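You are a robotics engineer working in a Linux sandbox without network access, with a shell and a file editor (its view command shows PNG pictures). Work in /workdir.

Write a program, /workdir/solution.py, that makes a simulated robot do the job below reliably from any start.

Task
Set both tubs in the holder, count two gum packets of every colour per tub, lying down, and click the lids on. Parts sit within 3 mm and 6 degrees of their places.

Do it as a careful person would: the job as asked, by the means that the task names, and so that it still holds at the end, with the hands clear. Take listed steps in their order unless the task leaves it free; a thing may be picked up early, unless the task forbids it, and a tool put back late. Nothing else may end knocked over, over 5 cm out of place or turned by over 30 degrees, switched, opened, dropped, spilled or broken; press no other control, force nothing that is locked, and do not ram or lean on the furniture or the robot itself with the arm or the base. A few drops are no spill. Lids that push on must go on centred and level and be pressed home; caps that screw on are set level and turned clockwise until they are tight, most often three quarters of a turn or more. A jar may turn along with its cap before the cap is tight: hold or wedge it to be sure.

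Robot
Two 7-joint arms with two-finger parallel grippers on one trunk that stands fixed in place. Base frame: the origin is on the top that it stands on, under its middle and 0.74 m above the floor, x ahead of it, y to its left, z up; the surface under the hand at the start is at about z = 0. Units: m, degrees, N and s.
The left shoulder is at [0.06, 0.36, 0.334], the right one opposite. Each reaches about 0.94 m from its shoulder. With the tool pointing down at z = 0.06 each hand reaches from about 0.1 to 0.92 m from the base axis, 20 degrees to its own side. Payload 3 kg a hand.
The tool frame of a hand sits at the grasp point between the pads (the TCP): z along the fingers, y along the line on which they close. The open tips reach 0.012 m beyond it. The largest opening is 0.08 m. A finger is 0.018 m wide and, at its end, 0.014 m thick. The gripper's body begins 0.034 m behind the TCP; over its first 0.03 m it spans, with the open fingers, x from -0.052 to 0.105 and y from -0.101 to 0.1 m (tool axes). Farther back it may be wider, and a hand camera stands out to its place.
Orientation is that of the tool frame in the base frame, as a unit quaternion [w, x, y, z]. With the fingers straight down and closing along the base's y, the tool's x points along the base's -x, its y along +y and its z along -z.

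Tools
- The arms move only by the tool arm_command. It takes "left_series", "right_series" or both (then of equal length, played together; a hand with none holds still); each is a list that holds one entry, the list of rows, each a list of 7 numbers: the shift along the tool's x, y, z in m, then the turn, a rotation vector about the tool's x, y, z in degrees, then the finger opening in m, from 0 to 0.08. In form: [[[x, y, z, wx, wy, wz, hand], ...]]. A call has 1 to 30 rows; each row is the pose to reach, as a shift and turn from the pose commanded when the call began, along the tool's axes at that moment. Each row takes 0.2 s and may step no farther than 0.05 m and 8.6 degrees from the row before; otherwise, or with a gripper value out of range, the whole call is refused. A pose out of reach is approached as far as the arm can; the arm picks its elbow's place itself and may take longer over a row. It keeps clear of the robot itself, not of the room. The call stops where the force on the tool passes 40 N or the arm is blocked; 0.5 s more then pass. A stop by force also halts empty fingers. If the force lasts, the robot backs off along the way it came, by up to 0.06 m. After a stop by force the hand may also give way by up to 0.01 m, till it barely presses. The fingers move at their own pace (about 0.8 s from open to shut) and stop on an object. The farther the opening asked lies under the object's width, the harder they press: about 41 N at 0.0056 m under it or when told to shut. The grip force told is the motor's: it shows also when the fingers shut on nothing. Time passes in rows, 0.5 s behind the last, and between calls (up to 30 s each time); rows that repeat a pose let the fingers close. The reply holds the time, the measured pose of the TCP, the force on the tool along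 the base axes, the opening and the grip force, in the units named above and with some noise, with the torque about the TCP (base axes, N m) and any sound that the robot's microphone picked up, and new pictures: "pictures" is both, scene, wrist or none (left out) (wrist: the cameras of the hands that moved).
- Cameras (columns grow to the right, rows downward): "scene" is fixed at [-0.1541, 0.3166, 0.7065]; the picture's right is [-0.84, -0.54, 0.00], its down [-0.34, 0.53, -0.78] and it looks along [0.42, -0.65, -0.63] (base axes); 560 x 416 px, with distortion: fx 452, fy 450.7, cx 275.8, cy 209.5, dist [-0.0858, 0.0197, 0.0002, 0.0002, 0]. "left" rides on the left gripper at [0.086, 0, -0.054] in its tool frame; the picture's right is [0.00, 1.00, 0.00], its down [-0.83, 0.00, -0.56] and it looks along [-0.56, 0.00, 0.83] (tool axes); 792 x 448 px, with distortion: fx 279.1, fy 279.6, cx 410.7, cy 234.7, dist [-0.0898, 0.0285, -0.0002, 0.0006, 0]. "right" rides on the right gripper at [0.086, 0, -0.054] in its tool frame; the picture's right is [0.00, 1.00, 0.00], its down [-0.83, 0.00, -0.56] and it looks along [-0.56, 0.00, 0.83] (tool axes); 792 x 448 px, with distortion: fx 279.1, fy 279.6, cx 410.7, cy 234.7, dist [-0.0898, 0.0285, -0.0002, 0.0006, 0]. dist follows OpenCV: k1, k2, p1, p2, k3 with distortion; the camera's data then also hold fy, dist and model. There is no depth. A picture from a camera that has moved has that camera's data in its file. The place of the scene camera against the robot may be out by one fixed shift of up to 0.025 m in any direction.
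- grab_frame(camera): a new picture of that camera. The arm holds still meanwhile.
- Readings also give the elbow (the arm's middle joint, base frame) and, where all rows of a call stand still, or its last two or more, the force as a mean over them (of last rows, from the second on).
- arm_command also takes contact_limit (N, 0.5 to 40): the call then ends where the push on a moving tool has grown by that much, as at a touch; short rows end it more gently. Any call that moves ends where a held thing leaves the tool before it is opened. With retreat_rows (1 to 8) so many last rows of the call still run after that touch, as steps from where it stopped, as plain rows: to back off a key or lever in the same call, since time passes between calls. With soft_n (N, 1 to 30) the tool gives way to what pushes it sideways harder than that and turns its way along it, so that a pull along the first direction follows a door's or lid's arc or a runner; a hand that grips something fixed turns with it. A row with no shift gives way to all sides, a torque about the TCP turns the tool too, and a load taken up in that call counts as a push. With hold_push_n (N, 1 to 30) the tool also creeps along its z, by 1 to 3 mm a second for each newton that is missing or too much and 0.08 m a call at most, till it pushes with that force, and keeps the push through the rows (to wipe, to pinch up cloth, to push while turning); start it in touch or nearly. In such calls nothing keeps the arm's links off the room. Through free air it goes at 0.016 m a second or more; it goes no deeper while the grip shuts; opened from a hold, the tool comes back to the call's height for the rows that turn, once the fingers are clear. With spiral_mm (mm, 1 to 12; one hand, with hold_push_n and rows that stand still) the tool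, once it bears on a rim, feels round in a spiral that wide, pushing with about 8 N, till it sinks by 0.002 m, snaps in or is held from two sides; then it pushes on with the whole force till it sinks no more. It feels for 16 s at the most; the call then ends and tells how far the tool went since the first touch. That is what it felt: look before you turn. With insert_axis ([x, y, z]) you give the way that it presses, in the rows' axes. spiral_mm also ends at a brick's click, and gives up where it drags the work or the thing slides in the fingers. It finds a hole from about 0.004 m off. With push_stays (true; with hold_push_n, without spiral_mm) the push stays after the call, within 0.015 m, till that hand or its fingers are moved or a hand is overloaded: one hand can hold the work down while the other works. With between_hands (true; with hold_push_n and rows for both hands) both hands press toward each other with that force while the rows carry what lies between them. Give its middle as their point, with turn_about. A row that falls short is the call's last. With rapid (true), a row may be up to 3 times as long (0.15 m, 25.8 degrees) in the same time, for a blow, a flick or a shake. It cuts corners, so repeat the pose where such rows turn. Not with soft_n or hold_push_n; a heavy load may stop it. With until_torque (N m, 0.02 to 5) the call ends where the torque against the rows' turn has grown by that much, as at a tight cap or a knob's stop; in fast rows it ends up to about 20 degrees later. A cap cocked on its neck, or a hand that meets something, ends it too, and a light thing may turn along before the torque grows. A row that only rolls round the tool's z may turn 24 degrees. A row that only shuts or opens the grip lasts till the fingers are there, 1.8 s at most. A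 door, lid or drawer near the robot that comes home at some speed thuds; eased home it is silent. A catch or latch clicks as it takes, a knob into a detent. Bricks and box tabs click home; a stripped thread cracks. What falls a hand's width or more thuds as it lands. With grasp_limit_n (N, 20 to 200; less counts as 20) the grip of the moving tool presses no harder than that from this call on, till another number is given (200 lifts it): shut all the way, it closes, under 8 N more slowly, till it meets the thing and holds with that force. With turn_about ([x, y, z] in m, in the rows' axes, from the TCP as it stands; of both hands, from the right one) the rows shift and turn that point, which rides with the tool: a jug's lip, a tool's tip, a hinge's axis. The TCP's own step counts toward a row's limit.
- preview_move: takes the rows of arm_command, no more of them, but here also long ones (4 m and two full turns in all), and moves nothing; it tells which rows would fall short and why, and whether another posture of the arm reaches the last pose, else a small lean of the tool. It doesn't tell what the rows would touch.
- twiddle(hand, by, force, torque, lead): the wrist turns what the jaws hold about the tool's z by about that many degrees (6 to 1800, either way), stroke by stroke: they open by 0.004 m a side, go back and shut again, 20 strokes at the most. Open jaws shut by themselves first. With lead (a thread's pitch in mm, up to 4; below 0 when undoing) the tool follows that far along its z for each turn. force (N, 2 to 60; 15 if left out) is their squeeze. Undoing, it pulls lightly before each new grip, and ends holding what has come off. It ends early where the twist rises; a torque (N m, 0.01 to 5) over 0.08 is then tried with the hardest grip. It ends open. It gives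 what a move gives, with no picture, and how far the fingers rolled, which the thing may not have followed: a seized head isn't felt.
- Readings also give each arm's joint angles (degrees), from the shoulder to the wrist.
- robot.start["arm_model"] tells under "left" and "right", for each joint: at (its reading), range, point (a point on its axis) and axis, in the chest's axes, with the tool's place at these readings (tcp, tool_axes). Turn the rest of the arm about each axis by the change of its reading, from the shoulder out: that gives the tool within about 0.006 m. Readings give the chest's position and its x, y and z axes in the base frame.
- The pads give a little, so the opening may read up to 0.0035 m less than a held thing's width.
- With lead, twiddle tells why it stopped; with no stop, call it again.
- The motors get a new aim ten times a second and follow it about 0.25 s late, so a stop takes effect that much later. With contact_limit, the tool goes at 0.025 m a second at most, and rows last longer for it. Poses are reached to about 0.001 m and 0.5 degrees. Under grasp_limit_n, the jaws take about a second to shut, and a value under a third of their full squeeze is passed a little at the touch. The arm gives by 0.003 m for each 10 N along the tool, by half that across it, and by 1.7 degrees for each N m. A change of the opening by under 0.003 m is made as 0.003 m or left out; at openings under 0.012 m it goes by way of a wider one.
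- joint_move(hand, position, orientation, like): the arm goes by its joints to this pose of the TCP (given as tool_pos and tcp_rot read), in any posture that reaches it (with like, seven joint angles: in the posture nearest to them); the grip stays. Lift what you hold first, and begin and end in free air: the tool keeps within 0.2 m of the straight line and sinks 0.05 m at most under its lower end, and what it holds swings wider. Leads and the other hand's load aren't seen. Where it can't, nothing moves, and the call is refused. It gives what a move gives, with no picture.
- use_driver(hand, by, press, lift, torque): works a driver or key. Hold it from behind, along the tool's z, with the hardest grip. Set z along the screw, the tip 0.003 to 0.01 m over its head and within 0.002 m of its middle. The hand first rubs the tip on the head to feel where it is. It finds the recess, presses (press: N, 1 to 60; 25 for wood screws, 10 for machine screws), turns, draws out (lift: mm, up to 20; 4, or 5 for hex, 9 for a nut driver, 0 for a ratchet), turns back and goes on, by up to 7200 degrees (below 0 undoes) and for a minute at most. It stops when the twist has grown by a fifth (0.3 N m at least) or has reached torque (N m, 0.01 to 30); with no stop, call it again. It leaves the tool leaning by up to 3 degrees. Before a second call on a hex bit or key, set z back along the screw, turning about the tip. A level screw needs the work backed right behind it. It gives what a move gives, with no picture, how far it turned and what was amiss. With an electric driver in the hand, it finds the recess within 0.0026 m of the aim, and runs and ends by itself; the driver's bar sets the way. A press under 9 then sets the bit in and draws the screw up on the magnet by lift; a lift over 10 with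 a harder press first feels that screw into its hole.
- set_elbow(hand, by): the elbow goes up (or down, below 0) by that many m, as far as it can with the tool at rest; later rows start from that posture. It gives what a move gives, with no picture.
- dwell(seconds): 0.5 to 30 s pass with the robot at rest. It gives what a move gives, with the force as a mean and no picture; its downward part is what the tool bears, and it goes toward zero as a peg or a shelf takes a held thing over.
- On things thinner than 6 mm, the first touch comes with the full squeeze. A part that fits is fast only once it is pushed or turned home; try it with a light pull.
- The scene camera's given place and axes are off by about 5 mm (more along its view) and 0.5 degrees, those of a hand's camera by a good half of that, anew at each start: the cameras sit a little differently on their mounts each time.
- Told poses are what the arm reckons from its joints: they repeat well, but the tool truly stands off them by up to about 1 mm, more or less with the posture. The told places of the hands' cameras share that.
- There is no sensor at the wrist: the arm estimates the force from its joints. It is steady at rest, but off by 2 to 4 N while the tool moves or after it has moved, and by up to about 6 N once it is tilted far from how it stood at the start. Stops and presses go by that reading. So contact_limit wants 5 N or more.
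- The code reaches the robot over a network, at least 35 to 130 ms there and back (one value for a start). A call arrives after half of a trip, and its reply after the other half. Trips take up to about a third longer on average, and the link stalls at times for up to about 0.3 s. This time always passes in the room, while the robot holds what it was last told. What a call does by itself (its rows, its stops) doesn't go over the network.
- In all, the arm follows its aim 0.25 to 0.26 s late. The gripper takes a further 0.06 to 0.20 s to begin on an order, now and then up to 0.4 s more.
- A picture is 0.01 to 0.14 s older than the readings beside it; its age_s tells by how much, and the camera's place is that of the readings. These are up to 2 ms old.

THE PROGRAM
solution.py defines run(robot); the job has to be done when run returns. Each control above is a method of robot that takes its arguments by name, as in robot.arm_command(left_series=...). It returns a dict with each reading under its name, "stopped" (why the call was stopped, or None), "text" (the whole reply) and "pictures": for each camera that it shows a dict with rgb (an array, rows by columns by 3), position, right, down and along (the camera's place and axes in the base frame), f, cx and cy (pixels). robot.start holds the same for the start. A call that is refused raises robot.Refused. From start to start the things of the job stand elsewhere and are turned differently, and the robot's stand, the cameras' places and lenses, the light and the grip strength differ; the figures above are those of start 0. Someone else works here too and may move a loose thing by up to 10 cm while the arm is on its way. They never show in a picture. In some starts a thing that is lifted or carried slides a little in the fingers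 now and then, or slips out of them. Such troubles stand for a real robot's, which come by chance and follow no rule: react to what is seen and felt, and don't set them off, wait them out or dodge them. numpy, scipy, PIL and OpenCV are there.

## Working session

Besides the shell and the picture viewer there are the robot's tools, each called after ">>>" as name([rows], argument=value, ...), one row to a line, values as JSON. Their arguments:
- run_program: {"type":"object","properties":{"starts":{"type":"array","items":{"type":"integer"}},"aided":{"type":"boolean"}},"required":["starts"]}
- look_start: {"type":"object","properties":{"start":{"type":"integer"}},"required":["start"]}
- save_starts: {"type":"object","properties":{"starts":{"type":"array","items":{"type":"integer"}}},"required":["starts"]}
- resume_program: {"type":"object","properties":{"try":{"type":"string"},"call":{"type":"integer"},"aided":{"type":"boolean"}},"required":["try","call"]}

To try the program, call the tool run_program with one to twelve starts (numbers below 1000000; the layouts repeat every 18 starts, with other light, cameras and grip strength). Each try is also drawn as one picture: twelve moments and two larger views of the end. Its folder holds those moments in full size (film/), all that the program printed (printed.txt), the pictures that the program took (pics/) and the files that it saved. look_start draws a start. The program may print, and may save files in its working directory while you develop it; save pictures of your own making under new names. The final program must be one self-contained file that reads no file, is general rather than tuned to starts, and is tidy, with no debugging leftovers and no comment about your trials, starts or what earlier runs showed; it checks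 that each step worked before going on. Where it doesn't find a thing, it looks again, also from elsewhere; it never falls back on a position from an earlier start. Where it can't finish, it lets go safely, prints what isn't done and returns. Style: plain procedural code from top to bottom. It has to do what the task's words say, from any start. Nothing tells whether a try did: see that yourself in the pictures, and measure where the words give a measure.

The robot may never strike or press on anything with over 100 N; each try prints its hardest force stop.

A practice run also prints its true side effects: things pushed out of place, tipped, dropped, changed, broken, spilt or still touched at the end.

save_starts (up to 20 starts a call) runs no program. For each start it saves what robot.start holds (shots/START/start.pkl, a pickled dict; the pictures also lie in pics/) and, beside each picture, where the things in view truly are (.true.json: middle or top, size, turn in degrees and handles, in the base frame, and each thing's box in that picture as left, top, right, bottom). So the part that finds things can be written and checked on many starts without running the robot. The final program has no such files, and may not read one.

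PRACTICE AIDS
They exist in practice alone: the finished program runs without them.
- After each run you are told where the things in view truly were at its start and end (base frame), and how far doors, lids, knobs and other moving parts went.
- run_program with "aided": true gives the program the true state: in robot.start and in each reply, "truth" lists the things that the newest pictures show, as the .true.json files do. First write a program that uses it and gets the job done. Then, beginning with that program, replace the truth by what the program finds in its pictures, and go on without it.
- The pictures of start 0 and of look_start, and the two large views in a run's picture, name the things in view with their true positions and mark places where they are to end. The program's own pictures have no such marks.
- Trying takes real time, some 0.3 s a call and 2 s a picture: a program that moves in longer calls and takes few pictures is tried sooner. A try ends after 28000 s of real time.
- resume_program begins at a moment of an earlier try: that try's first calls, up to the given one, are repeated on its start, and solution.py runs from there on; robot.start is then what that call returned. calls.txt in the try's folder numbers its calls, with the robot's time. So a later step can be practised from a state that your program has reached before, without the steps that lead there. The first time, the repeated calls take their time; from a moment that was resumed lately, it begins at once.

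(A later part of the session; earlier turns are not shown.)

```bash
cd /workdir/dev; ls; wc -l *.py; cat head.py geo.py kin1.py
```

```text
build.sh
debug.py
ed.py
exp1.py
exp2.py
exp3.py
exp4.py
exp_base.py
geo.py
head.py
job.py
kin.py
kin1.py
lay.py
ld.py
lg
mkq.py
mont.py
plan.py
probe1.py
rows.py
sb.py
see.py
see0.py
t1.py
t10.py
t11.py
t12.py
t2.py
t3.py
t4.py
t5.py
t6.py
t7.py
t8.py
t9.py
t_col.py
t_col2.py
t_dims.py
t_dims2.py
t_dims3.py
t_kin.py
t_pad.py
t_pad2.py
u.py
    91 debug.py
     5 ed.py
    43 exp1.py
    69 exp2.py
    91 exp3.py
    71 exp4.py
    45 exp_base.py
   156 geo.py
     7 head.py
   505 job.py
    69 kin.py
    50 kin1.py
     8 lay.py
    55 ld.py
    30 mkq.py
    15 mont.py
   357 plan.py
    46 probe1.py
    14 rows.py
    13 sb.py
   285 see.py
    69 see0.py
    21 t1.py
    23 t10.py
    12 t11.py
    18 t12.py
    30 t2.py
    11 t3.py
    29 t4.py
    18 t5.py
    23 t6.py
    30 t7.py
     7 t8.py
    31 t9.py
    15 t_col.py
    27 t_col2.py
    37 t_dims.py
    51 t_dims2.py
    36 t_dims3.py
    12 t_kin.py
    20 t_pad.py
    48 t_pad2.py
    49 u.py
  2642 total
import itertools

import cv2
import numpy as np
from numpy.linalg import inv, norm
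from scipy.optimize import least_squares
from scipy.spatial.transform import Rotation


# ---------------------------------------------------------------- poses and shapes

def frame(axis="z", degrees=0.0, shift=(0, 0, 0)):
    angle = np.radians(np.asarray(degrees, float))
    pose = np.zeros(angle.shape + (4, 4)) + np.eye(4)
    i, j = {"x": (1, 2), "y": (2, 0), "z": (0, 1)}[axis]
    pose[..., i, i] = pose[..., j, j] = np.cos(angle)
    pose[..., j, i] = np.sin(angle)
    pose[..., i, j] = -np.sin(angle)
    pose[..., :3, 3] = shift
    return pose


def moved(x=0.0, y=0.0, z=0.0):
    return frame(shift=(x, y, z))


def down(z, turn=0.0, pitch=0.0, roll=0.0, x=0.0, y=0.0):
    """A tool pose with the fingers pointing down, or leaning from there by pitch and roll."""
    return frame("z", turn, (x, y, z)) @ frame("y", 180 + pitch) @ frame("x", roll)


def apply(pose, points):
    return np.asarray(points) @ pose[:3, :3].T + pose[:3, 3]


def nudge(change):
    """A change of pose, given as a shift in mm and a rotation vector in degrees."""
    pose = moved(*np.asarray(change[:3]) / 1000)
    pose[:3, :3] = cv2.Rodrigues(np.radians(np.asarray(change[3:], float)))[0]
    return pose


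def difference(start, end):
    """The nudge that leads from one pose to the other."""
    change = inv(start) @ end
    return np.r_[change[:3, 3] * 1000, Rotation.from_matrix(change[:3, :3]).as_rotvec(degrees=True)]


def between(start, end, count):
    return [start @ nudge(difference(start, end) * k / count) for k in range(1, count + 1)]


def apart(a, b):
    return float(np.linalg.norm((a - b)[:2, 3]))


def turned_like(pose, other):
    """All the things look the same after half a turn: the one of the two poses that is nearer to the other."""
    return pose if pose[:3, 0] @ other[:3, 0] >= 0 else pose @ frame("z", 180)


def block(length, width, low, high, corner=0.0):
    turn = np.radians((0, 30, 60, 90) if corner else (0,))
    arc = np.c_[length / 2 - corner + corner * np.cos(turn), width / 2 - corner + corner * np.sin(turn)]
    return np.array([(x * i, y * j, z) for x, y in arc for i in (1, -1) for j in (1, -1) for z in {low, high}])


def corners(box):
    pose, half = box
    return apply(pose, block(2 * half[0], 2 * half[1], -half[2], half[2]))


# ---------------------------------------------------------------- the robot's build

HANDS = ("right", "left")
OTHER = {"left": "right", "right": "left"}
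ARM_FOOT = {"left": np.array([0.06, 0.36, 0.001]), "right": np.array([0.06, -0.36, 0.001])}
LINK_A = (0, 0, 0, 0.0825, -0.0825, 0, 0.088)
LINK_D = (0.333, 0, 0.316, 0, 0.384, 0, 0)
LINK_TWIST = (0, -90, 90, 90, -90, 90, 90)
WRIST_TO_TCP = 0.207
JOINT_SIGN = {"left": np.array([-1, 1, -1, -1, -1, -1, -1]), "right": np.array([1, 1, 1, -1, 1, -1, 1])}
JOINT_ZERO = {"left": np.array([0, 0, 0, 0, 0, 180, -45]), "right": np.array([0, 0, 0, 0, 0, 180, 45])}
JOINT_LOW = np.array([-164, -99, -164, 6, -164, -33, -209])
JOINT_HIGH = np.array([164, 99, 164, 174, 164, 179, 119])
PARKED = np.array([-106.0, -17, -4, 138, -1, 59, -60])

# Balls that cover the robot: (link,) middle, radius. Those of the feet include the room that the robot keeps from them.
ARM_BALLS = np.array([
    (1, 0, -0.06, 0, 0.065), (1, 0, -0.02, -0.07, 0.06), (1, 0, 0, -0.12, 0.06), (1, 0, 0, -0.16, 0.06),
    (2, 0, 0, 0.06, 0.065), (2, 0, -0.07, 0.03, 0.06), (2, 0, -0.15, 0, 0.06),
    (3, 0, 0, -0.08, 0.06), (3, 0.04, 0.03, -0.03, 0.06), (3, 0.0825, 0.055, 0, 0.06),
    (4, 0, 0, 0.055, 0.06), (4, -0.04, 0.04, 0.03, 0.06), (4, -0.0825, 0.09, 0, 0.06),
    (5, 0, 0, -0.23, 0.06), (5, 0, 0.04, -0.17, 0.05), (5, 0, 0.07, -0.11, 0.04), (5, 0, 0.08, -0.055, 0.045), (5, 0, 0.075, 0, 0.055),
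    (6, 0, 0, 0, 0.055), (6, 0.045, 0, 0, 0.05), (6, 0.088, 0.035, 0, 0.05), (6, 0.088, -0.02, 0, 0.05), (7, 0, 0, 0.075, 0.047),
    (8, 0, -0.07, -0.09, 0.03), (8, 0, 0, -0.09, 0.03), (8, 0, 0.07, -0.09, 0.03), (8, 0.087, 0, -0.056, 0.02)])
UPPER_ARM, FOREARM = slice(0, 7), slice(15, None)
HAND_BALLS = np.array([(x, y, -0.046, 0.012) for x in (-0.011, 0.011) for y in np.linspace(-0.09, 0.09, 15)]
                      + [(0, y, z, 0.033) for z in (-0.075, -0.115) for y in np.linspace(-0.07, 0.07, 6)]
                      + [(0.087, 0, -0.056, 0.022), (0.066, 0, -0.08, 0.016), (0.046, 0, -0.1, 0.016)])
FINGER_BALLS = np.array([(x, y, z, r) for x in (-0.003, 0.003) for y, z, r in ((0.007, 0.005, 0.007), (0.009, -0.008, 0.009), (0.013, -0.023, 0.012))])
FOOT_BALLS = np.array([(foot[0] + x, foot[1], z, r) for foot in ARM_FOOT.values() for x, z, r in (
    (0.002, 0.01, 0.104), (0.002, 0.04, 0.104), (0.002, 0.07, 0.097), (0.002, 0.1, 0.097), (0.002, 0.13, 0.079),
    (0, 0.16, 0.056), (0, 0.19, 0.056), (0, 0.22, 0.056), (-0.07, 0.05, 0.09))])
MAST_BOXES = [(moved(0, 0.003, 0.06), np.array([0.045, 0.045, 0.06])), (moved(-0.01, 0.003, 0.13), np.array([0.088, 0.028, 0.022])),
              (frame("y", -11.7, (-0.088, 0.01, 0.55)), np.array([0.025, 0.025, 0.45]))]
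FOOT_BOXES = [(moved(foot[0] + x, foot[1], z), half) for foot in ARM_FOOT.values()
              for x, z, half in ((-0.04, 0.02, (0.113, 0.09, 0.02)), (0, 0.17, (0.06, 0.06, 0.17)))]
CAMERA = (0.086, 0, -0.054)
OPEN_PAD = np.array([(x, y, z) for x in (-9.45, 9.45) for y in (41, 48.93) for z in (-4.85, 9.1)]) / 1000
FINGER_PROFILE = ((0, 0.0105), (0.011, 0.0105), (0.027, -0.036), (0.002, -0.036), (0, -0.006))


# ---------------------------------------------------------------- the things of the job
# A thing's frame lies under its middle, with x along its length.

ROW = ("green", "green", "orange", "orange", "purple", "purple", "white", "white")
POCKETS = (moved(0.052, 0, 0.008), moved(-0.052, 0, 0.008))
SLOTS = [frame("z", 90, (x, y, 0.0085)) for x in (-0.069, -0.023, 0.023, 0.069) for y in (-0.039, 0.039)]
PACKET_LIFT = 0.013
# The order in which the packets go in, and the strokes along the tub (mm) with which each pushes the others into the row.
FILLING = [ROW[k] for k in (0, 1, 2, 7, 6, 5, 3, 4)]
STROKES = ((6.8,), (-4, 6.8), (-4, 6.8), (-4, 6.8, -6.8), (4, -6.8), (4, -6.8), (4, -6.8, 6), (-4,))
LID_ON_TUB = moved(z=0.0585)
CARD_FACE = np.array([(x, y, z) for x, z in ((-0.06, 0.001), (0.087, 0.266)) for y in (0.21, -0.21)])
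CARD_FOOT = np.r_[CARD_FACE[:2], CARD_FACE[:2] + (0.196, 0, 0)]
PACKET = np.r_[block(0.04, 0.001, 0.001, 0.02), block(0.032, 0.005, 0.002, 0.019), block(0.025, 0.0076, 0.004, 0.017)]
CLUTTER_HEIGHT = 0.16
WORK_AREA = (-0.04, 0.72, -0.95, 1.15)

# look, levels, quantile, window, band: how a thing shows on a chart of the table. outlines: its shapes, each with the
# step in colour from outside to inside. least: how well it has to fit.
MODELS = {
    "card": {"size": (0.12, 0.42, 0.266), "look": "card", "levels": (0.005,), "quantile": 0.3, "band": 0.04, "least": 0.42,
             "sides": 3, "yaws": np.arange(-12, 12.1, 2), "reaches": (14, 8, 4, 2), "outlines": [(CARD_FACE, (-6, -6, 3))]},
    "rack": {"size": (0.188, 0.146, 0.014), "look": "wood", "levels": (0.01,), "quantile": 0.5, "band": 0.04, "least": 0.45, "close": 0.45,
             "outlines": [(np.r_[block(0.188, 0.146, 0, 0.008), block(0.188, 0.128, 0, 0.014)], (10, 10, 0))]},
    "holder": {"size": (0.212, 0.086, 0.02), "look": "wood", "levels": (0.012,), "quantile": 0.5, "band": 0.03, "least": 0.45, "close": 0.45,
               "outlines": [(block(0.212, 0.086, 0, 0.02), (10, 10, 0))]},
    "lid": {"size": (0.078, 0.058, 0.016), "look": "red", "levels": (0.014,), "quantile": 0.5, "band": 0.009, "least": 0.48, "close": 0.5,
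            "outlines": [(block(0.078, 0.058, 0.0075, 0.0155, 0.005), (2, 0, 0)), (block(0.06, 0.04, 0.016, 0.016), (-2, 0, 0))]},
    "tub": {"size": (0.078, 0.058, 0.066), "look": "clear", "levels": (0.005, 0.06), "quantile": 0.35, "window": 0.25, "band": 0.025,
            "least": 0.25, "close": 0.4, "turns": (0, 90), "reaches": (14, 8, 4, 2), "outlines": [(block(0.078, 0.058, 0, 0.066, 0.004), (-15, -15, 0))]},
    "clutter": {"size": (0.03, 0.03), "look": "odd", "levels": (0.02,), "quantile": 0.3, "window": 0.4},
    **{colour: {"size": (0.046, 0.008, 0.021), "look": colour, "levels": (0.004, 0.017), "quantile": 0.3, "band": 0.004, "least": 0.35, "close": 0.35,
                "outlines": [(PACKET, edge)]}
       for colour, edge in (("green", (-2, 0, 0)), ("orange", (0, 2, 0)), ("purple", (0, -2.5, 0)), ("white", (-4, -6, 0)))},
}
ON_TABLE = (30, 30, 0, 0, 0, 20)
SIDEWAYS = (0, 1, 0, 0, 0, 1)
SURVEYS = ((0.36, 22), (0.3, 35), (0.42, 10))
HOVER = 0.14
READY = 0.034
SLID = ("lid", "rack")
EASY, HARD = 15, 25

# What the program has found out so far.
LINK = {}
ARMS = {hand: {"order": 0.08, "load": None, "refused": [], "offset": np.eye(4)} for hand in HANDS}
MOUNT = {}
TABLE_TONE = {}
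THINGS = []
FIXED = []


# ---------------------------------------------------------------- the arms' joints

def link_step(k, angle):
    return frame("x", LINK_TWIST[k], (LINK_A[k], 0, 0)) @ frame("z", angle, (0, 0, LINK_D[k]))


def flange_to_tool(hand):
    return frame("z", 180 - JOINT_ZERO[hand][6], (0, 0, WRIST_TO_TCP))


def link_frames(hand, joints):
    angles = np.atleast_2d(joints) * JOINT_SIGN[hand] + JOINT_ZERO[hand]
    frames = [np.broadcast_to(moved(*ARM_FOOT[hand]), (len(angles), 4, 4))]
    for k in range(7):
        frames.append(frames[-1] @ link_step(k, angles[:, k]))
    frames.append(frames[-1] @ flange_to_tool(hand))
    return frames


def postures(hand, tool, rolls=None):
    """All joint angles that give this tool pose, for a sweep of the last joint."""
    rolls = np.arange(-204.0, 115, 3) if rolls is None else np.atleast_1d(rolls)
    q7 = np.repeat(rolls, 2) * JOINT_SIGN[hand][6] + JOINT_ZERO[hand][6]
    wrist = tool @ np.linalg.inv(flange_to_tool(hand)) @ np.linalg.inv(link_step(6, q7))
    back = ARM_FOOT[hand] + (0, 0, LINK_D[0]) - wrist[:, :3, 3]
    back = np.einsum("nji,nj->ni", wrist[:, :3, :3], back)
    upper, fore, offset = LINK_D[2], LINK_D[4], LINK_A[3]
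    a, b = np.hypot(upper, offset), np.hypot(fore, offset)
    with np.errstate(invalid="ignore"):
        inner = np.arccos((a * a + b * b - (back ** 2).sum(1)) / (2 * a * b))
        q4 = inner - np.pi - np.arctan2(offset, upper) - np.arctan2(offset, fore)
        along = -fore - upper * np.cos(q4) + offset * np.sin(q4)
        across = offset - offset * np.cos(q4) - upper * np.sin(q4)
        spread = np.arccos(along / np.hypot(back[:, 0], back[:, 1]))
    q6 = np.arctan2(back[:, 0], back[:, 1]) + spread * np.tile([1, -1], len(rolls))
    q5 = np.arctan2(back[:, 2] * across, (back[:, 0] * np.cos(q6) - back[:, 1] * np.sin(q6)) * across)
    ok = np.isfinite(q5)
    q4, q5, q6 = np.degrees([q4[ok], q5[ok], q6[ok]])
    R = wrist[ok, :3, :3] @ (link_step(3, q4) @ link_step(4, q5) @ link_step(5, q6))[:, :3, :3].transpose(0, 2, 1)
    found = []
    for s in (1, -1):
        q1, q2, q3 = np.degrees([np.arctan2(s * R[:, 1, 2], s * R[:, 0, 2]), s * np.arccos(np.clip(R[:, 2, 2], -1, 1)),
                                 np.arctan2(s * R[:, 2, 1], -s * R[:, 2, 0])])
        found.append(np.stack([q1, q2, q3, q4, q5, q6, q7[ok]], 1))
    joints = (np.concatenate(found) - JOINT_ZERO[hand]) * JOINT_SIGN[hand]
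    middle = (JOINT_LOW + JOINT_HIGH) / 2
    joints = (joints - middle + 180) % 360 - 180 + middle
    return joints[((joints > JOINT_LOW) & (joints < JOINT_HIGH)).all(1)]
```

```bash
cd /workdir/dev; cat plan.py
```

```text
# ---------------------------------------------------------------- keeping clear

def things_of(*kinds):
    return [thing for thing in THINGS if thing["kind"] in kinds]


def all_but(*ignored):
    return [thing for thing in THINGS if not any(thing is other for other in ignored) and thing["pose"] is not None]


def box_of(thing):
    if thing["kind"] == "card":
        return thing["pose"] @ frame("y", 29, (CARD_FACE[0, 0], 0, 0)) @ moved(0.073, 0, 0.152), np.array([0.075, 0.212, 0.154])
    size = np.array(MODELS[thing["kind"]]["size"])
    return thing["pose"] @ moved(z=size[2] / 2), size / 2


def obstacles(*ignored):
    return MAST_BOXES + FIXED + [box_of(thing) for thing in all_but(*ignored)]


def box_gaps(middles, radii, boxes):
    """The least distance from each set of balls to the boxes."""
    least = np.ones(len(middles))
    low, high = middles.min((0, 1)), middles.max((0, 1))
    for pose, half in boxes:
        extent = abs(pose[:3, :3]) @ half + np.max(radii) + 0.05
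        if (pose[:3, 3] + extent > low).all() and (pose[:3, 3] - extent < high).all():
            beyond = abs((middles - pose[:3, 3]) @ pose[:3, :3]) - half
            distance = np.sqrt((beyond.clip(0) ** 2).sum(-1)) + beyond.max(-1).clip(None, 0)
            least = np.minimum(least, (distance - radii).min(-1))
    return least


def ball_gaps(middles, radii, others, other_radii):
    return (norm(middles[:, :, None] - others[:, None], axis=-1) - radii[:, None] - other_radii).min((1, 2))


def surface(kind):
    """Points all over a thing, in its frame."""
    length, width, height = MODELS[kind]["size"]
    return np.concatenate([grid(np.linspace(-length, length, 5) / 2, np.linspace(-width, width, 4) / 2, z).reshape(-1, 3) for z in (0, height)])


def tool_room(tools, opening, boxes, load=None):
    """How far the hand, and what it holds, keeps from the room and the arms' feet at each of these poses."""
    tools = np.array(tools)
    balls = np.concatenate([HAND_BALLS] + [(FINGER_BALLS + (0, opening / 2, 0, 0)) * (1, side, 1, 1) for side in (1, -1)])
    wider = np.where(np.arange(len(balls)) < len(HAND_BALLS), 0, 0.022)
    if load:
        points = apply(load["hold"], surface(load["thing"]["kind"]))
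        balls, wider = np.r_[balls, np.c_[points, np.zeros(len(points))]], np.r_[wider, np.full(len(points), -0.015)]
    middles, radii = balls[:, :3] @ tools[:, :3, :3].transpose(0, 2, 1) + tools[:, None, :3, 3], balls[:, 3]
    table = (middles[..., 2] - radii)[:, :len(HAND_BALLS)].min(1)
    return np.minimum.reduce([box_gaps(middles, radii, boxes), ball_gaps(middles, radii + wider, FOOT_BALLS[None, :, :3], FOOT_BALLS[:, 3]), table])


def arm_balls(hand, joints):
    frames = link_frames(hand, joints)
    return np.stack([frames[int(link)][:, :3] @ (x, y, z, 1) for link, x, y, z, _ in ARM_BALLS], 1)


def arm_room(hand, joints, boxes, other_joints=PARKED):
    """How far the links keep from the room and from the robot in each of these postures."""
    middles, radii = arm_balls(hand, joints), ARM_BALLS[:, 4]
    links, outer = slice(UPPER_ARM.stop, -4), slice(UPPER_ARM.stop, None)
    own = ball_gaps(middles[:, FOREARM], radii[FOREARM], middles[:, UPPER_ARM], radii[UPPER_ARM])
    other = ball_gaps(middles[:, outer], radii[outer], arm_balls(OTHER[hand], other_joints), radii)
    room = np.minimum(box_gaps(middles[:, links], radii[links], boxes), (middles[..., 2] - radii)[:, links].min(1))
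    return np.minimum.reduce([own - 0.014, other - 0.014, room - 0.01])


def squeeze(room):
    """The cost of having only so much room."""
    return np.where(room < 0.003, np.inf, 6 * (1 - room / 0.016).clip(0) ** 2)


def strain(hand, joints):
    """The cost of each posture: near the joints' ends, with the elbow swung out, or like one that the robot has refused."""
    slack = np.minimum(joints - JOINT_LOW, JOINT_HIGH - joints)
    costs = (((10 - slack).clip(0) / 5) ** 2).sum(1) + ((joints[:, [0, 2, 4]] / (130, 80, 80)) ** 2).sum(1)
    for refused in ARMS[hand]["refused"]:
        costs[abs(joints - refused).max(1) < 10] = np.inf
    return costs


def next_posture(hand, tool, joints, boxes):
    """The posture that the arm can slide into from these joints on its way to a pose nearby, and its cost."""
    options = postures(hand, tool, joints[6] + np.arange(-45, 45.1, 1.5))
    options = options[abs(options - joints).max(1) < 50]
    if len(options) == 0:
        return None, np.inf
    costs = strain(hand, options) + squeeze(arm_room(hand, options, boxes))
    best = np.argmin(costs + (((options - joints) / 30) ** 2).sum(1))
    return options[best], costs[best]


def best_posture(hand, tools, boxes):
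    """The posture at the first of these poses from which the arm follows them all most easily, and its cost."""
    options = postures(hand, tools[-1])
    options = options[np.argsort(strain(hand, options))[:100]]
    if len(options) == 0:
        return None, np.inf
    costs = strain(hand, options) + squeeze(arm_room(hand, options, boxes))
    for _ in range(3):
        joints, worst = options[np.argmin(costs)], costs.min()
        costs[abs(options - joints).max(1) < 25] = np.inf
        for tool in tools[-2::-1]:
            if np.isfinite(worst):
                joints, cost = next_posture(hand, tool, joints, boxes)
                worst = max(worst, cost)
        if np.isfinite(worst):
            return joints, float(worst)
    return None, np.inf


def plan_route(hand, goal):
    """Postures that lead to the goal's in clear straight moves of the joints, or None."""
    arm = ARMS[hand]
    start, boxes = arm["joints"], obstacles()

    def along(a, b):
        return np.linspace(a, b, int(abs(b - a).max() / 3) + 3)

    def room(joints):
        tools = link_frames(hand, joints)[-1]
        return np.minimum.reduce([tool_room(tools, max(arm["opening"], 0), boxes, arm["load"]), tools[:, 2, 3] - 0.09,
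                                  arm_room(hand, joints, boxes, ARMS[OTHER[hand]]["joints"]), -tools[:, 2, 2] - 0.45])

    def clear(a, b):
        joints = along(a, b)
        ends = [slack - 0.002 + abs(joints - end).max(1) * 0.0003 for end, slack in zip((start, goal), end_rooms)]
        return (room(joints) > np.minimum.reduce(ends + [np.full(len(joints), 0.02)])).all()

    def hops(a, b):
        places = link_frames(hand, along(a, b))[-1][:, :3, 3]
        stray = norm(places - np.linspace(places[0], places[-1], len(places)), axis=1).max()
        if stray < 0.13 and places[:, 2].min() > min(places[0, 2], places[-1, 2]) - 0.03:
            return [b]
        return hops(a, (a + b) / 2) + hops((a + b) / 2, b)

    end_rooms = room(np.array([start, goal]))
    if clear(start, goal):
        return hops(start, goal)
    vias = [np.array([swing, lift, 0, bend, 0, 180 - lift - bend, roll]) for swing in range(-105, 91, 15)
            for lift, bend in ((-15, 135), (-15, 110), (5, 135)) for roll in (start[6], (start[6] + goal[6]) / 2, goal[6])]
    for joints in (start, (start + goal) / 2, goal):
        tool = link_frames(hand, joints)[-1][0]
        for x, z in ((0, 0.07), (0, 0.16), (0.07, 0.05), (0.12, 0.12), (-0.08, 0.1)):
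            raised, cost = next_posture(hand, moved(x, 0, z) @ tool, joints, boxes)
            vias += [raised] if np.isfinite(cost) else []
    vias = np.array(vias)
    vias = sorted(vias[(room(vias) > 0.02) & np.isfinite(strain(hand, vias))], key=lambda via: norm(via - start) + norm(via - goal))
    outward, inward = [], []
    for via in vias:
        leaves, arrives = clear(start, via), clear(via, goal)
        if leaves and arrives:
            return hops(start, via) + hops(via, goal)
        outward += [via] * bool(leaves)
        inward += [via] * bool(arrives)
    for a, b in sorted(((a, b) for a in outward for b in inward), key=lambda ab: norm(ab[0] - start) + norm(ab[0] - ab[1]) + norm(ab[1] - goal))[:150]:
        if clear(a, b):
            return hops(start, a) + hops(a, b) + hops(b, goal)
    return None


# ---------------------------------------------------------------- choosing grips

def grip(penalty, opening, width, z, turn, pitch=0, roll=0, x=0.0, y=0.0):
    """tool: the hand's pose in the thing's frame. hold: the thing's pose in the hand, once the pads have squared it."""
    return {"penalty": penalty, "opening": opening, "width": width, "tool": down(z, turn, pitch, roll, x, y),
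            "hold": inv(down(z, turn, pitch, 0, x, y)), "name": (opening, turn, pitch, roll, x, y)}


def plain_grips(kind):
    """Grips with which a thing can go straight to its place."""
    if kind in ROW:
        return [grip(abs(pitch) / 4 + abs(roll) / 6, 0.028, 0.008, 0.0265, turn, pitch, roll)
                for turn in (0, 180) for pitch in (0, 8, -8) for roll in (0, 6, -6, 11, -11)]
    z, pitches = {"tub": (0.052, (0, 10, -10, 20, -20)), "lid": (0.016, (0, 10, -10))}[kind]
    return [grip(abs(pitch) / 8 + abs(x) * 100 + (opening < 0.08), opening, 0.058, z, turn, pitch, 0, x)
            for turn in (0, 180) for pitch in pitches for x in (0, 0.01, -0.01) for opening in (0.08, 0.07)]


def awkward_grips(kind):
    """Grips that serve only to move a thing to where it is easier to get at. Flat things are slid under the fingertips."""
    leans = (0, 15, -15, 28, -28, 40, -40)
    if kind in ROW:
        return ([grip(abs(pitch) / 20 + abs(roll) / 8 + abs(x) * 50, 0.028, 0.008, 0.0225, turn, pitch, roll, x)
                 for turn in (0, 180) for pitch in leans for roll in (0, 11, -11) for x in (0, 0.015, -0.015)]
                + [grip(2 + abs(pitch) / 20, 0.064, 0.046, 0.0225, turn, pitch) for turn in (90, 270) for pitch in leans])
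    if kind == "tub":
        return ([grip(abs(pitch) / 20 + abs(x) * 50, 0.074, 0.058, 0.054, turn, pitch, 0, x)
                 for turn in (0, 180) for pitch in leans for x in (0, 0.02, -0.02)]
                + [grip(2 + abs(pitch) / 20, 0.026, 0.003, 0.057, turn + flip, pitch, 0, side * x, side * y)
                   for turn, x, y in ((0, 0, 0.0275), (90, 0.0375, 0)) for flip in (0, 180) for side in (1, -1) for pitch in leans[:5]])
    if kind == "lid":
        return [grip(abs(pitch) / 10 + abs(x) * 60, 0.02, 0, 0.028, turn, pitch, 0, x)
                for turn in range(0, 360, 20) for pitch in leans[:3] for x in (0, 0.015, -0.015)]
    spots = [(0.06, 0, x, 0) for x in (0, 0.046, -0.046)] + [(0.032, 90, x, y) for x in (0.023, -0.023, 0.069, -0.069) for y in (0.039, -0.039)]
    return [grip(abs(pitch) / 10 + np.hypot(x, y) * 30, opening, 0, 0.026, turn + flip, pitch, 0, x, y)
            for opening, turn, x, y in spots for flip in (0, 180) for pitch in leans[:3]]


def approaches(tool):
    """Ways down to a pose, as (penalty, [hover, ready, pose]): from straight above, or from the side away from a foot."""
    foot = min(ARM_FOOT.values(), key=lambda foot: norm(tool[:2, 3] - foot[:2]))
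    away = (tool[:2, 3] - foot[:2]) / norm(tool[:2, 3] - foot[:2])
    return [(shift * 20, [moved(*away * shift, max(HOVER - tool[2, 3], 0.07)) @ tool, moved(z=READY) @ tool, tool])
            for shift in ((0, 0.04, 0.08) if norm(tool[:2, 3] - foot[:2]) < 0.3 else (0,))]


def filled_in(stops):
    return [stops[0]] + [pose for a, b in zip(stops, stops[1:]) for pose in between(a, b, 3)]


def hand_change(hand):
    return float(norm(ARMS[hand]["joints"] - PARKED) < 10)


def plan_pick(thing, grips, limit, onward):
    """The easiest way to take the thing, counting the cost of what is to follow; None if all cost more than the limit."""
    boxes, options, later = obstacles(thing), [], {}
    for grip in grips:
        for penalty, stops in approaches(thing["pose"] @ grip["tool"]):
            cost = grip["penalty"] + penalty + squeeze(tool_room(filled_in(stops), grip["opening"], boxes).min())
            options += [(cost + hand_change(hand), hand, grip, stops, (hand, grip["name"], penalty)) for hand in HANDS]
    best = None
    for cost, hand, grip, stops, name in sorted(options, key=lambda option: option[0]):
        held = (hand, grip["hold"].tobytes())
        if cost + later.get(held, 0) < limit and name not in thing.get("failed", ()):
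            joints, effort = best_posture(hand, stops, boxes)
            if cost + effort < limit and held not in later:
                later[held] = onward(hand, grip)
            cost += effort + later.get(held, 0)
            if cost < limit:
                limit, best = cost, {"thing": thing, "hand": hand, "grip": grip, "stops": stops, "joints": joints, "name": name, "cost": cost}
    return best


def on_table(pose, opening):
    """A goal. touches: the things that the hand may come near there. opening: the fingers' as they let go."""
    return {"pose": pose, "touches": [], "opening": opening, "hover": HOVER}


def plan_put(hand, thing, hold, goal):
    """The easier of the two ways round to bring a held thing down on the goal."""
    boxes = obstacles(thing, *goal["touches"])
    ways = []
    for turn in (0, 180):
        tool = goal["pose"] @ frame("z", turn) @ inv(hold)
        stops = [moved(z=max(goal["hover"] - tool[2, 3], 0.04)) @ tool, tool]
        cost = squeeze(tool_room(filled_in(stops), goal["opening"], boxes).min())
        joints, effort = best_posture(hand, stops, boxes) if np.isfinite(cost) else (None, np.inf)
        ways.append({"turn": turn, "joints": joints, "cost": float(cost + effort)})
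    return min(ways, key=lambda way: way["cost"])


def plan_delivery(things, goals, limit):
    """The easiest way to bring one of the things straight to one of the goals."""
    best = None
    for thing in things:
        for goal in goals:
            way = plan_pick(thing, plain_grips(thing["kind"]), limit, lambda hand, grip: plan_put(hand, thing, grip["hold"], goal)["cost"])
            if way:
                limit, best = way["cost"], {**way, "goal": goal}
    return best


def place(thing, pose):
    """Notes a thing's new pose; what stands on it goes along."""
    for rider in THINGS:
        if rider.get("on") is thing:
            place(rider, pose @ inv(thing["pose"]) @ rider["pose"])
    thing["pose"] = pose


def table_room(thing, poses):
    """How far the thing would keep from the others and from the table's edge at each of these poses."""
    length, width, height = MODELS[thing["kind"]]["size"]
    points = grid(np.linspace(-length, length, 13) / 2, np.linspace(-width, width, 11) / 2, height / 2).reshape(-1, 3)
    points = np.array([apply(pose, points) for pose in poses])
    riders = [other for other in THINGS if other.get("on") is thing]
    return np.minimum(box_gaps(points, 0, obstacles(thing, *riders) + FOOT_BOXES), points[..., 0].min(1) - WORK_AREA[0])


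def slide_places(thing):
    """Poses to which the thing can be slid, the handiest first."""
    pose = thing["pose"]
    steps = [(abs(far - 0.033) + abs(turn) * 0.0008, moved(*apply(frame("z", way), (far, 0, 0))) @ pose @ frame("z", turn))
             for far in (0.02, 0.033, 0.055, 0.08, 0.12, 0.17) for way in range(0, 360, 30) for turn in (0, 18, -18, 40, -40)]
    least = min(table_room(thing, [pose])[0] - 0.001, 0.006)
    return [goal for _, goal in sorted(steps, key=lambda step: step[0]) if table_room(thing, between(pose, goal, 6)).min() > least]


def free_places(thing, near):
    """Poses on the bare table with room all round for the thing, the nearest first."""
    spots = [frame("z", turn, (x, y, 0)) for x in np.arange(0.2, 0.6, 0.05) for y in np.arange(-0.7, 0.7, 0.05) for turn in (0, 90, 45, 135)]
    return sorted((spot for spot, room in zip(spots, table_room(thing, spots)) if room > 0.035), key=lambda spot: apart(spot, near))[::3]


def plan_shift(thing, pose):
    """The easiest way to slide or carry the thing to this pose on the table."""
    start, boxes = thing["pose"], obstacles(thing)

    def carried(hand, grip):
        return plan_put(hand, thing, grip["hold"], on_table(pose, grip["opening"]))["cost"]

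    def slid(hand, grip):
        tools = [step @ grip["tool"] for step in [start] + between(start, pose, 3)]
        tools.append(moved(z=READY) @ tools[-1])
        cost = squeeze(tool_room(tools, grip["opening"], still).min())
        return cost + (best_posture(hand, tools[::-1], boxes)[1] if np.isfinite(cost) else 0)

    still = obstacles(thing, *[other for other in THINGS if other.get("on") is thing])
    way = plan_pick(thing, awkward_grips(thing["kind"]), HARD, slid if thing["kind"] in SLID else carried)
    return way and {**way, "to": pose}


def plan_easing(thing, goals):
    """A way to move the thing, or the rack that it stands in, so that it can then be brought to one of the goals."""
    for mover in [thing["on"], thing] if thing.get("on") else [thing]:
        start, tries = mover["pose"], 0
        if not plan_pick(mover, awkward_grips(mover["kind"]), HARD, lambda hand, grip: 0):
            continue
        for pose in (slide_places(mover) if mover["kind"] in SLID else free_places(mover, start))[:150]:
            place(mover, pose)
            helps = plan_delivery([thing], goals, EASY - 3)
            place(mover, start)
            way = plan_shift(mover, pose) if helps else None
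            tries += bool(helps)
            if way:
                return way
            if tries > 12:
                break
    return None


def plan_looks(spot, hands=HANDS):
    """Postures from which a hand's camera sees this spot, one for each side, the easiest first."""
    boxes, found = obstacles(), []
    tall = [box for box in boxes + FOOT_BOXES if corners(box)[:, 2].max() > 0.1]
    for turn in range(0, 360, 45):
        for back in (0.02, 0.1, 0.19):
            tool = frame("z", turn, (*spot[:2, 3], 0)) @ down(0.2, x=-back)
            sight = np.linspace(apply(tool, CAMERA), spot[:3, 3] + (0, 0, 0.03), 12)
            if tool_room([tool], 0.08, boxes)[0] > 0.02 and box_gaps(sight[None], 0, tall)[0] > 0.015:
                for hand in hands:
                    joints, cost = best_posture(hand, [tool], boxes)
                    cost += back * 15 + hand_change(hand) * 2 + (0.5 if turn % 180 else 0) + (1 if turn % 90 else 0)
                    found += [(cost + norm(joints - ARMS[hand]["joints"]) / 300, hand, joints, turn)] if np.isfinite(cost) else []
    best = {}
    for _, hand, joints, turn in sorted(found, key=lambda look: look[0]):
        best.setdefault(turn, (hand, joints))
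    return list(best.values())
```

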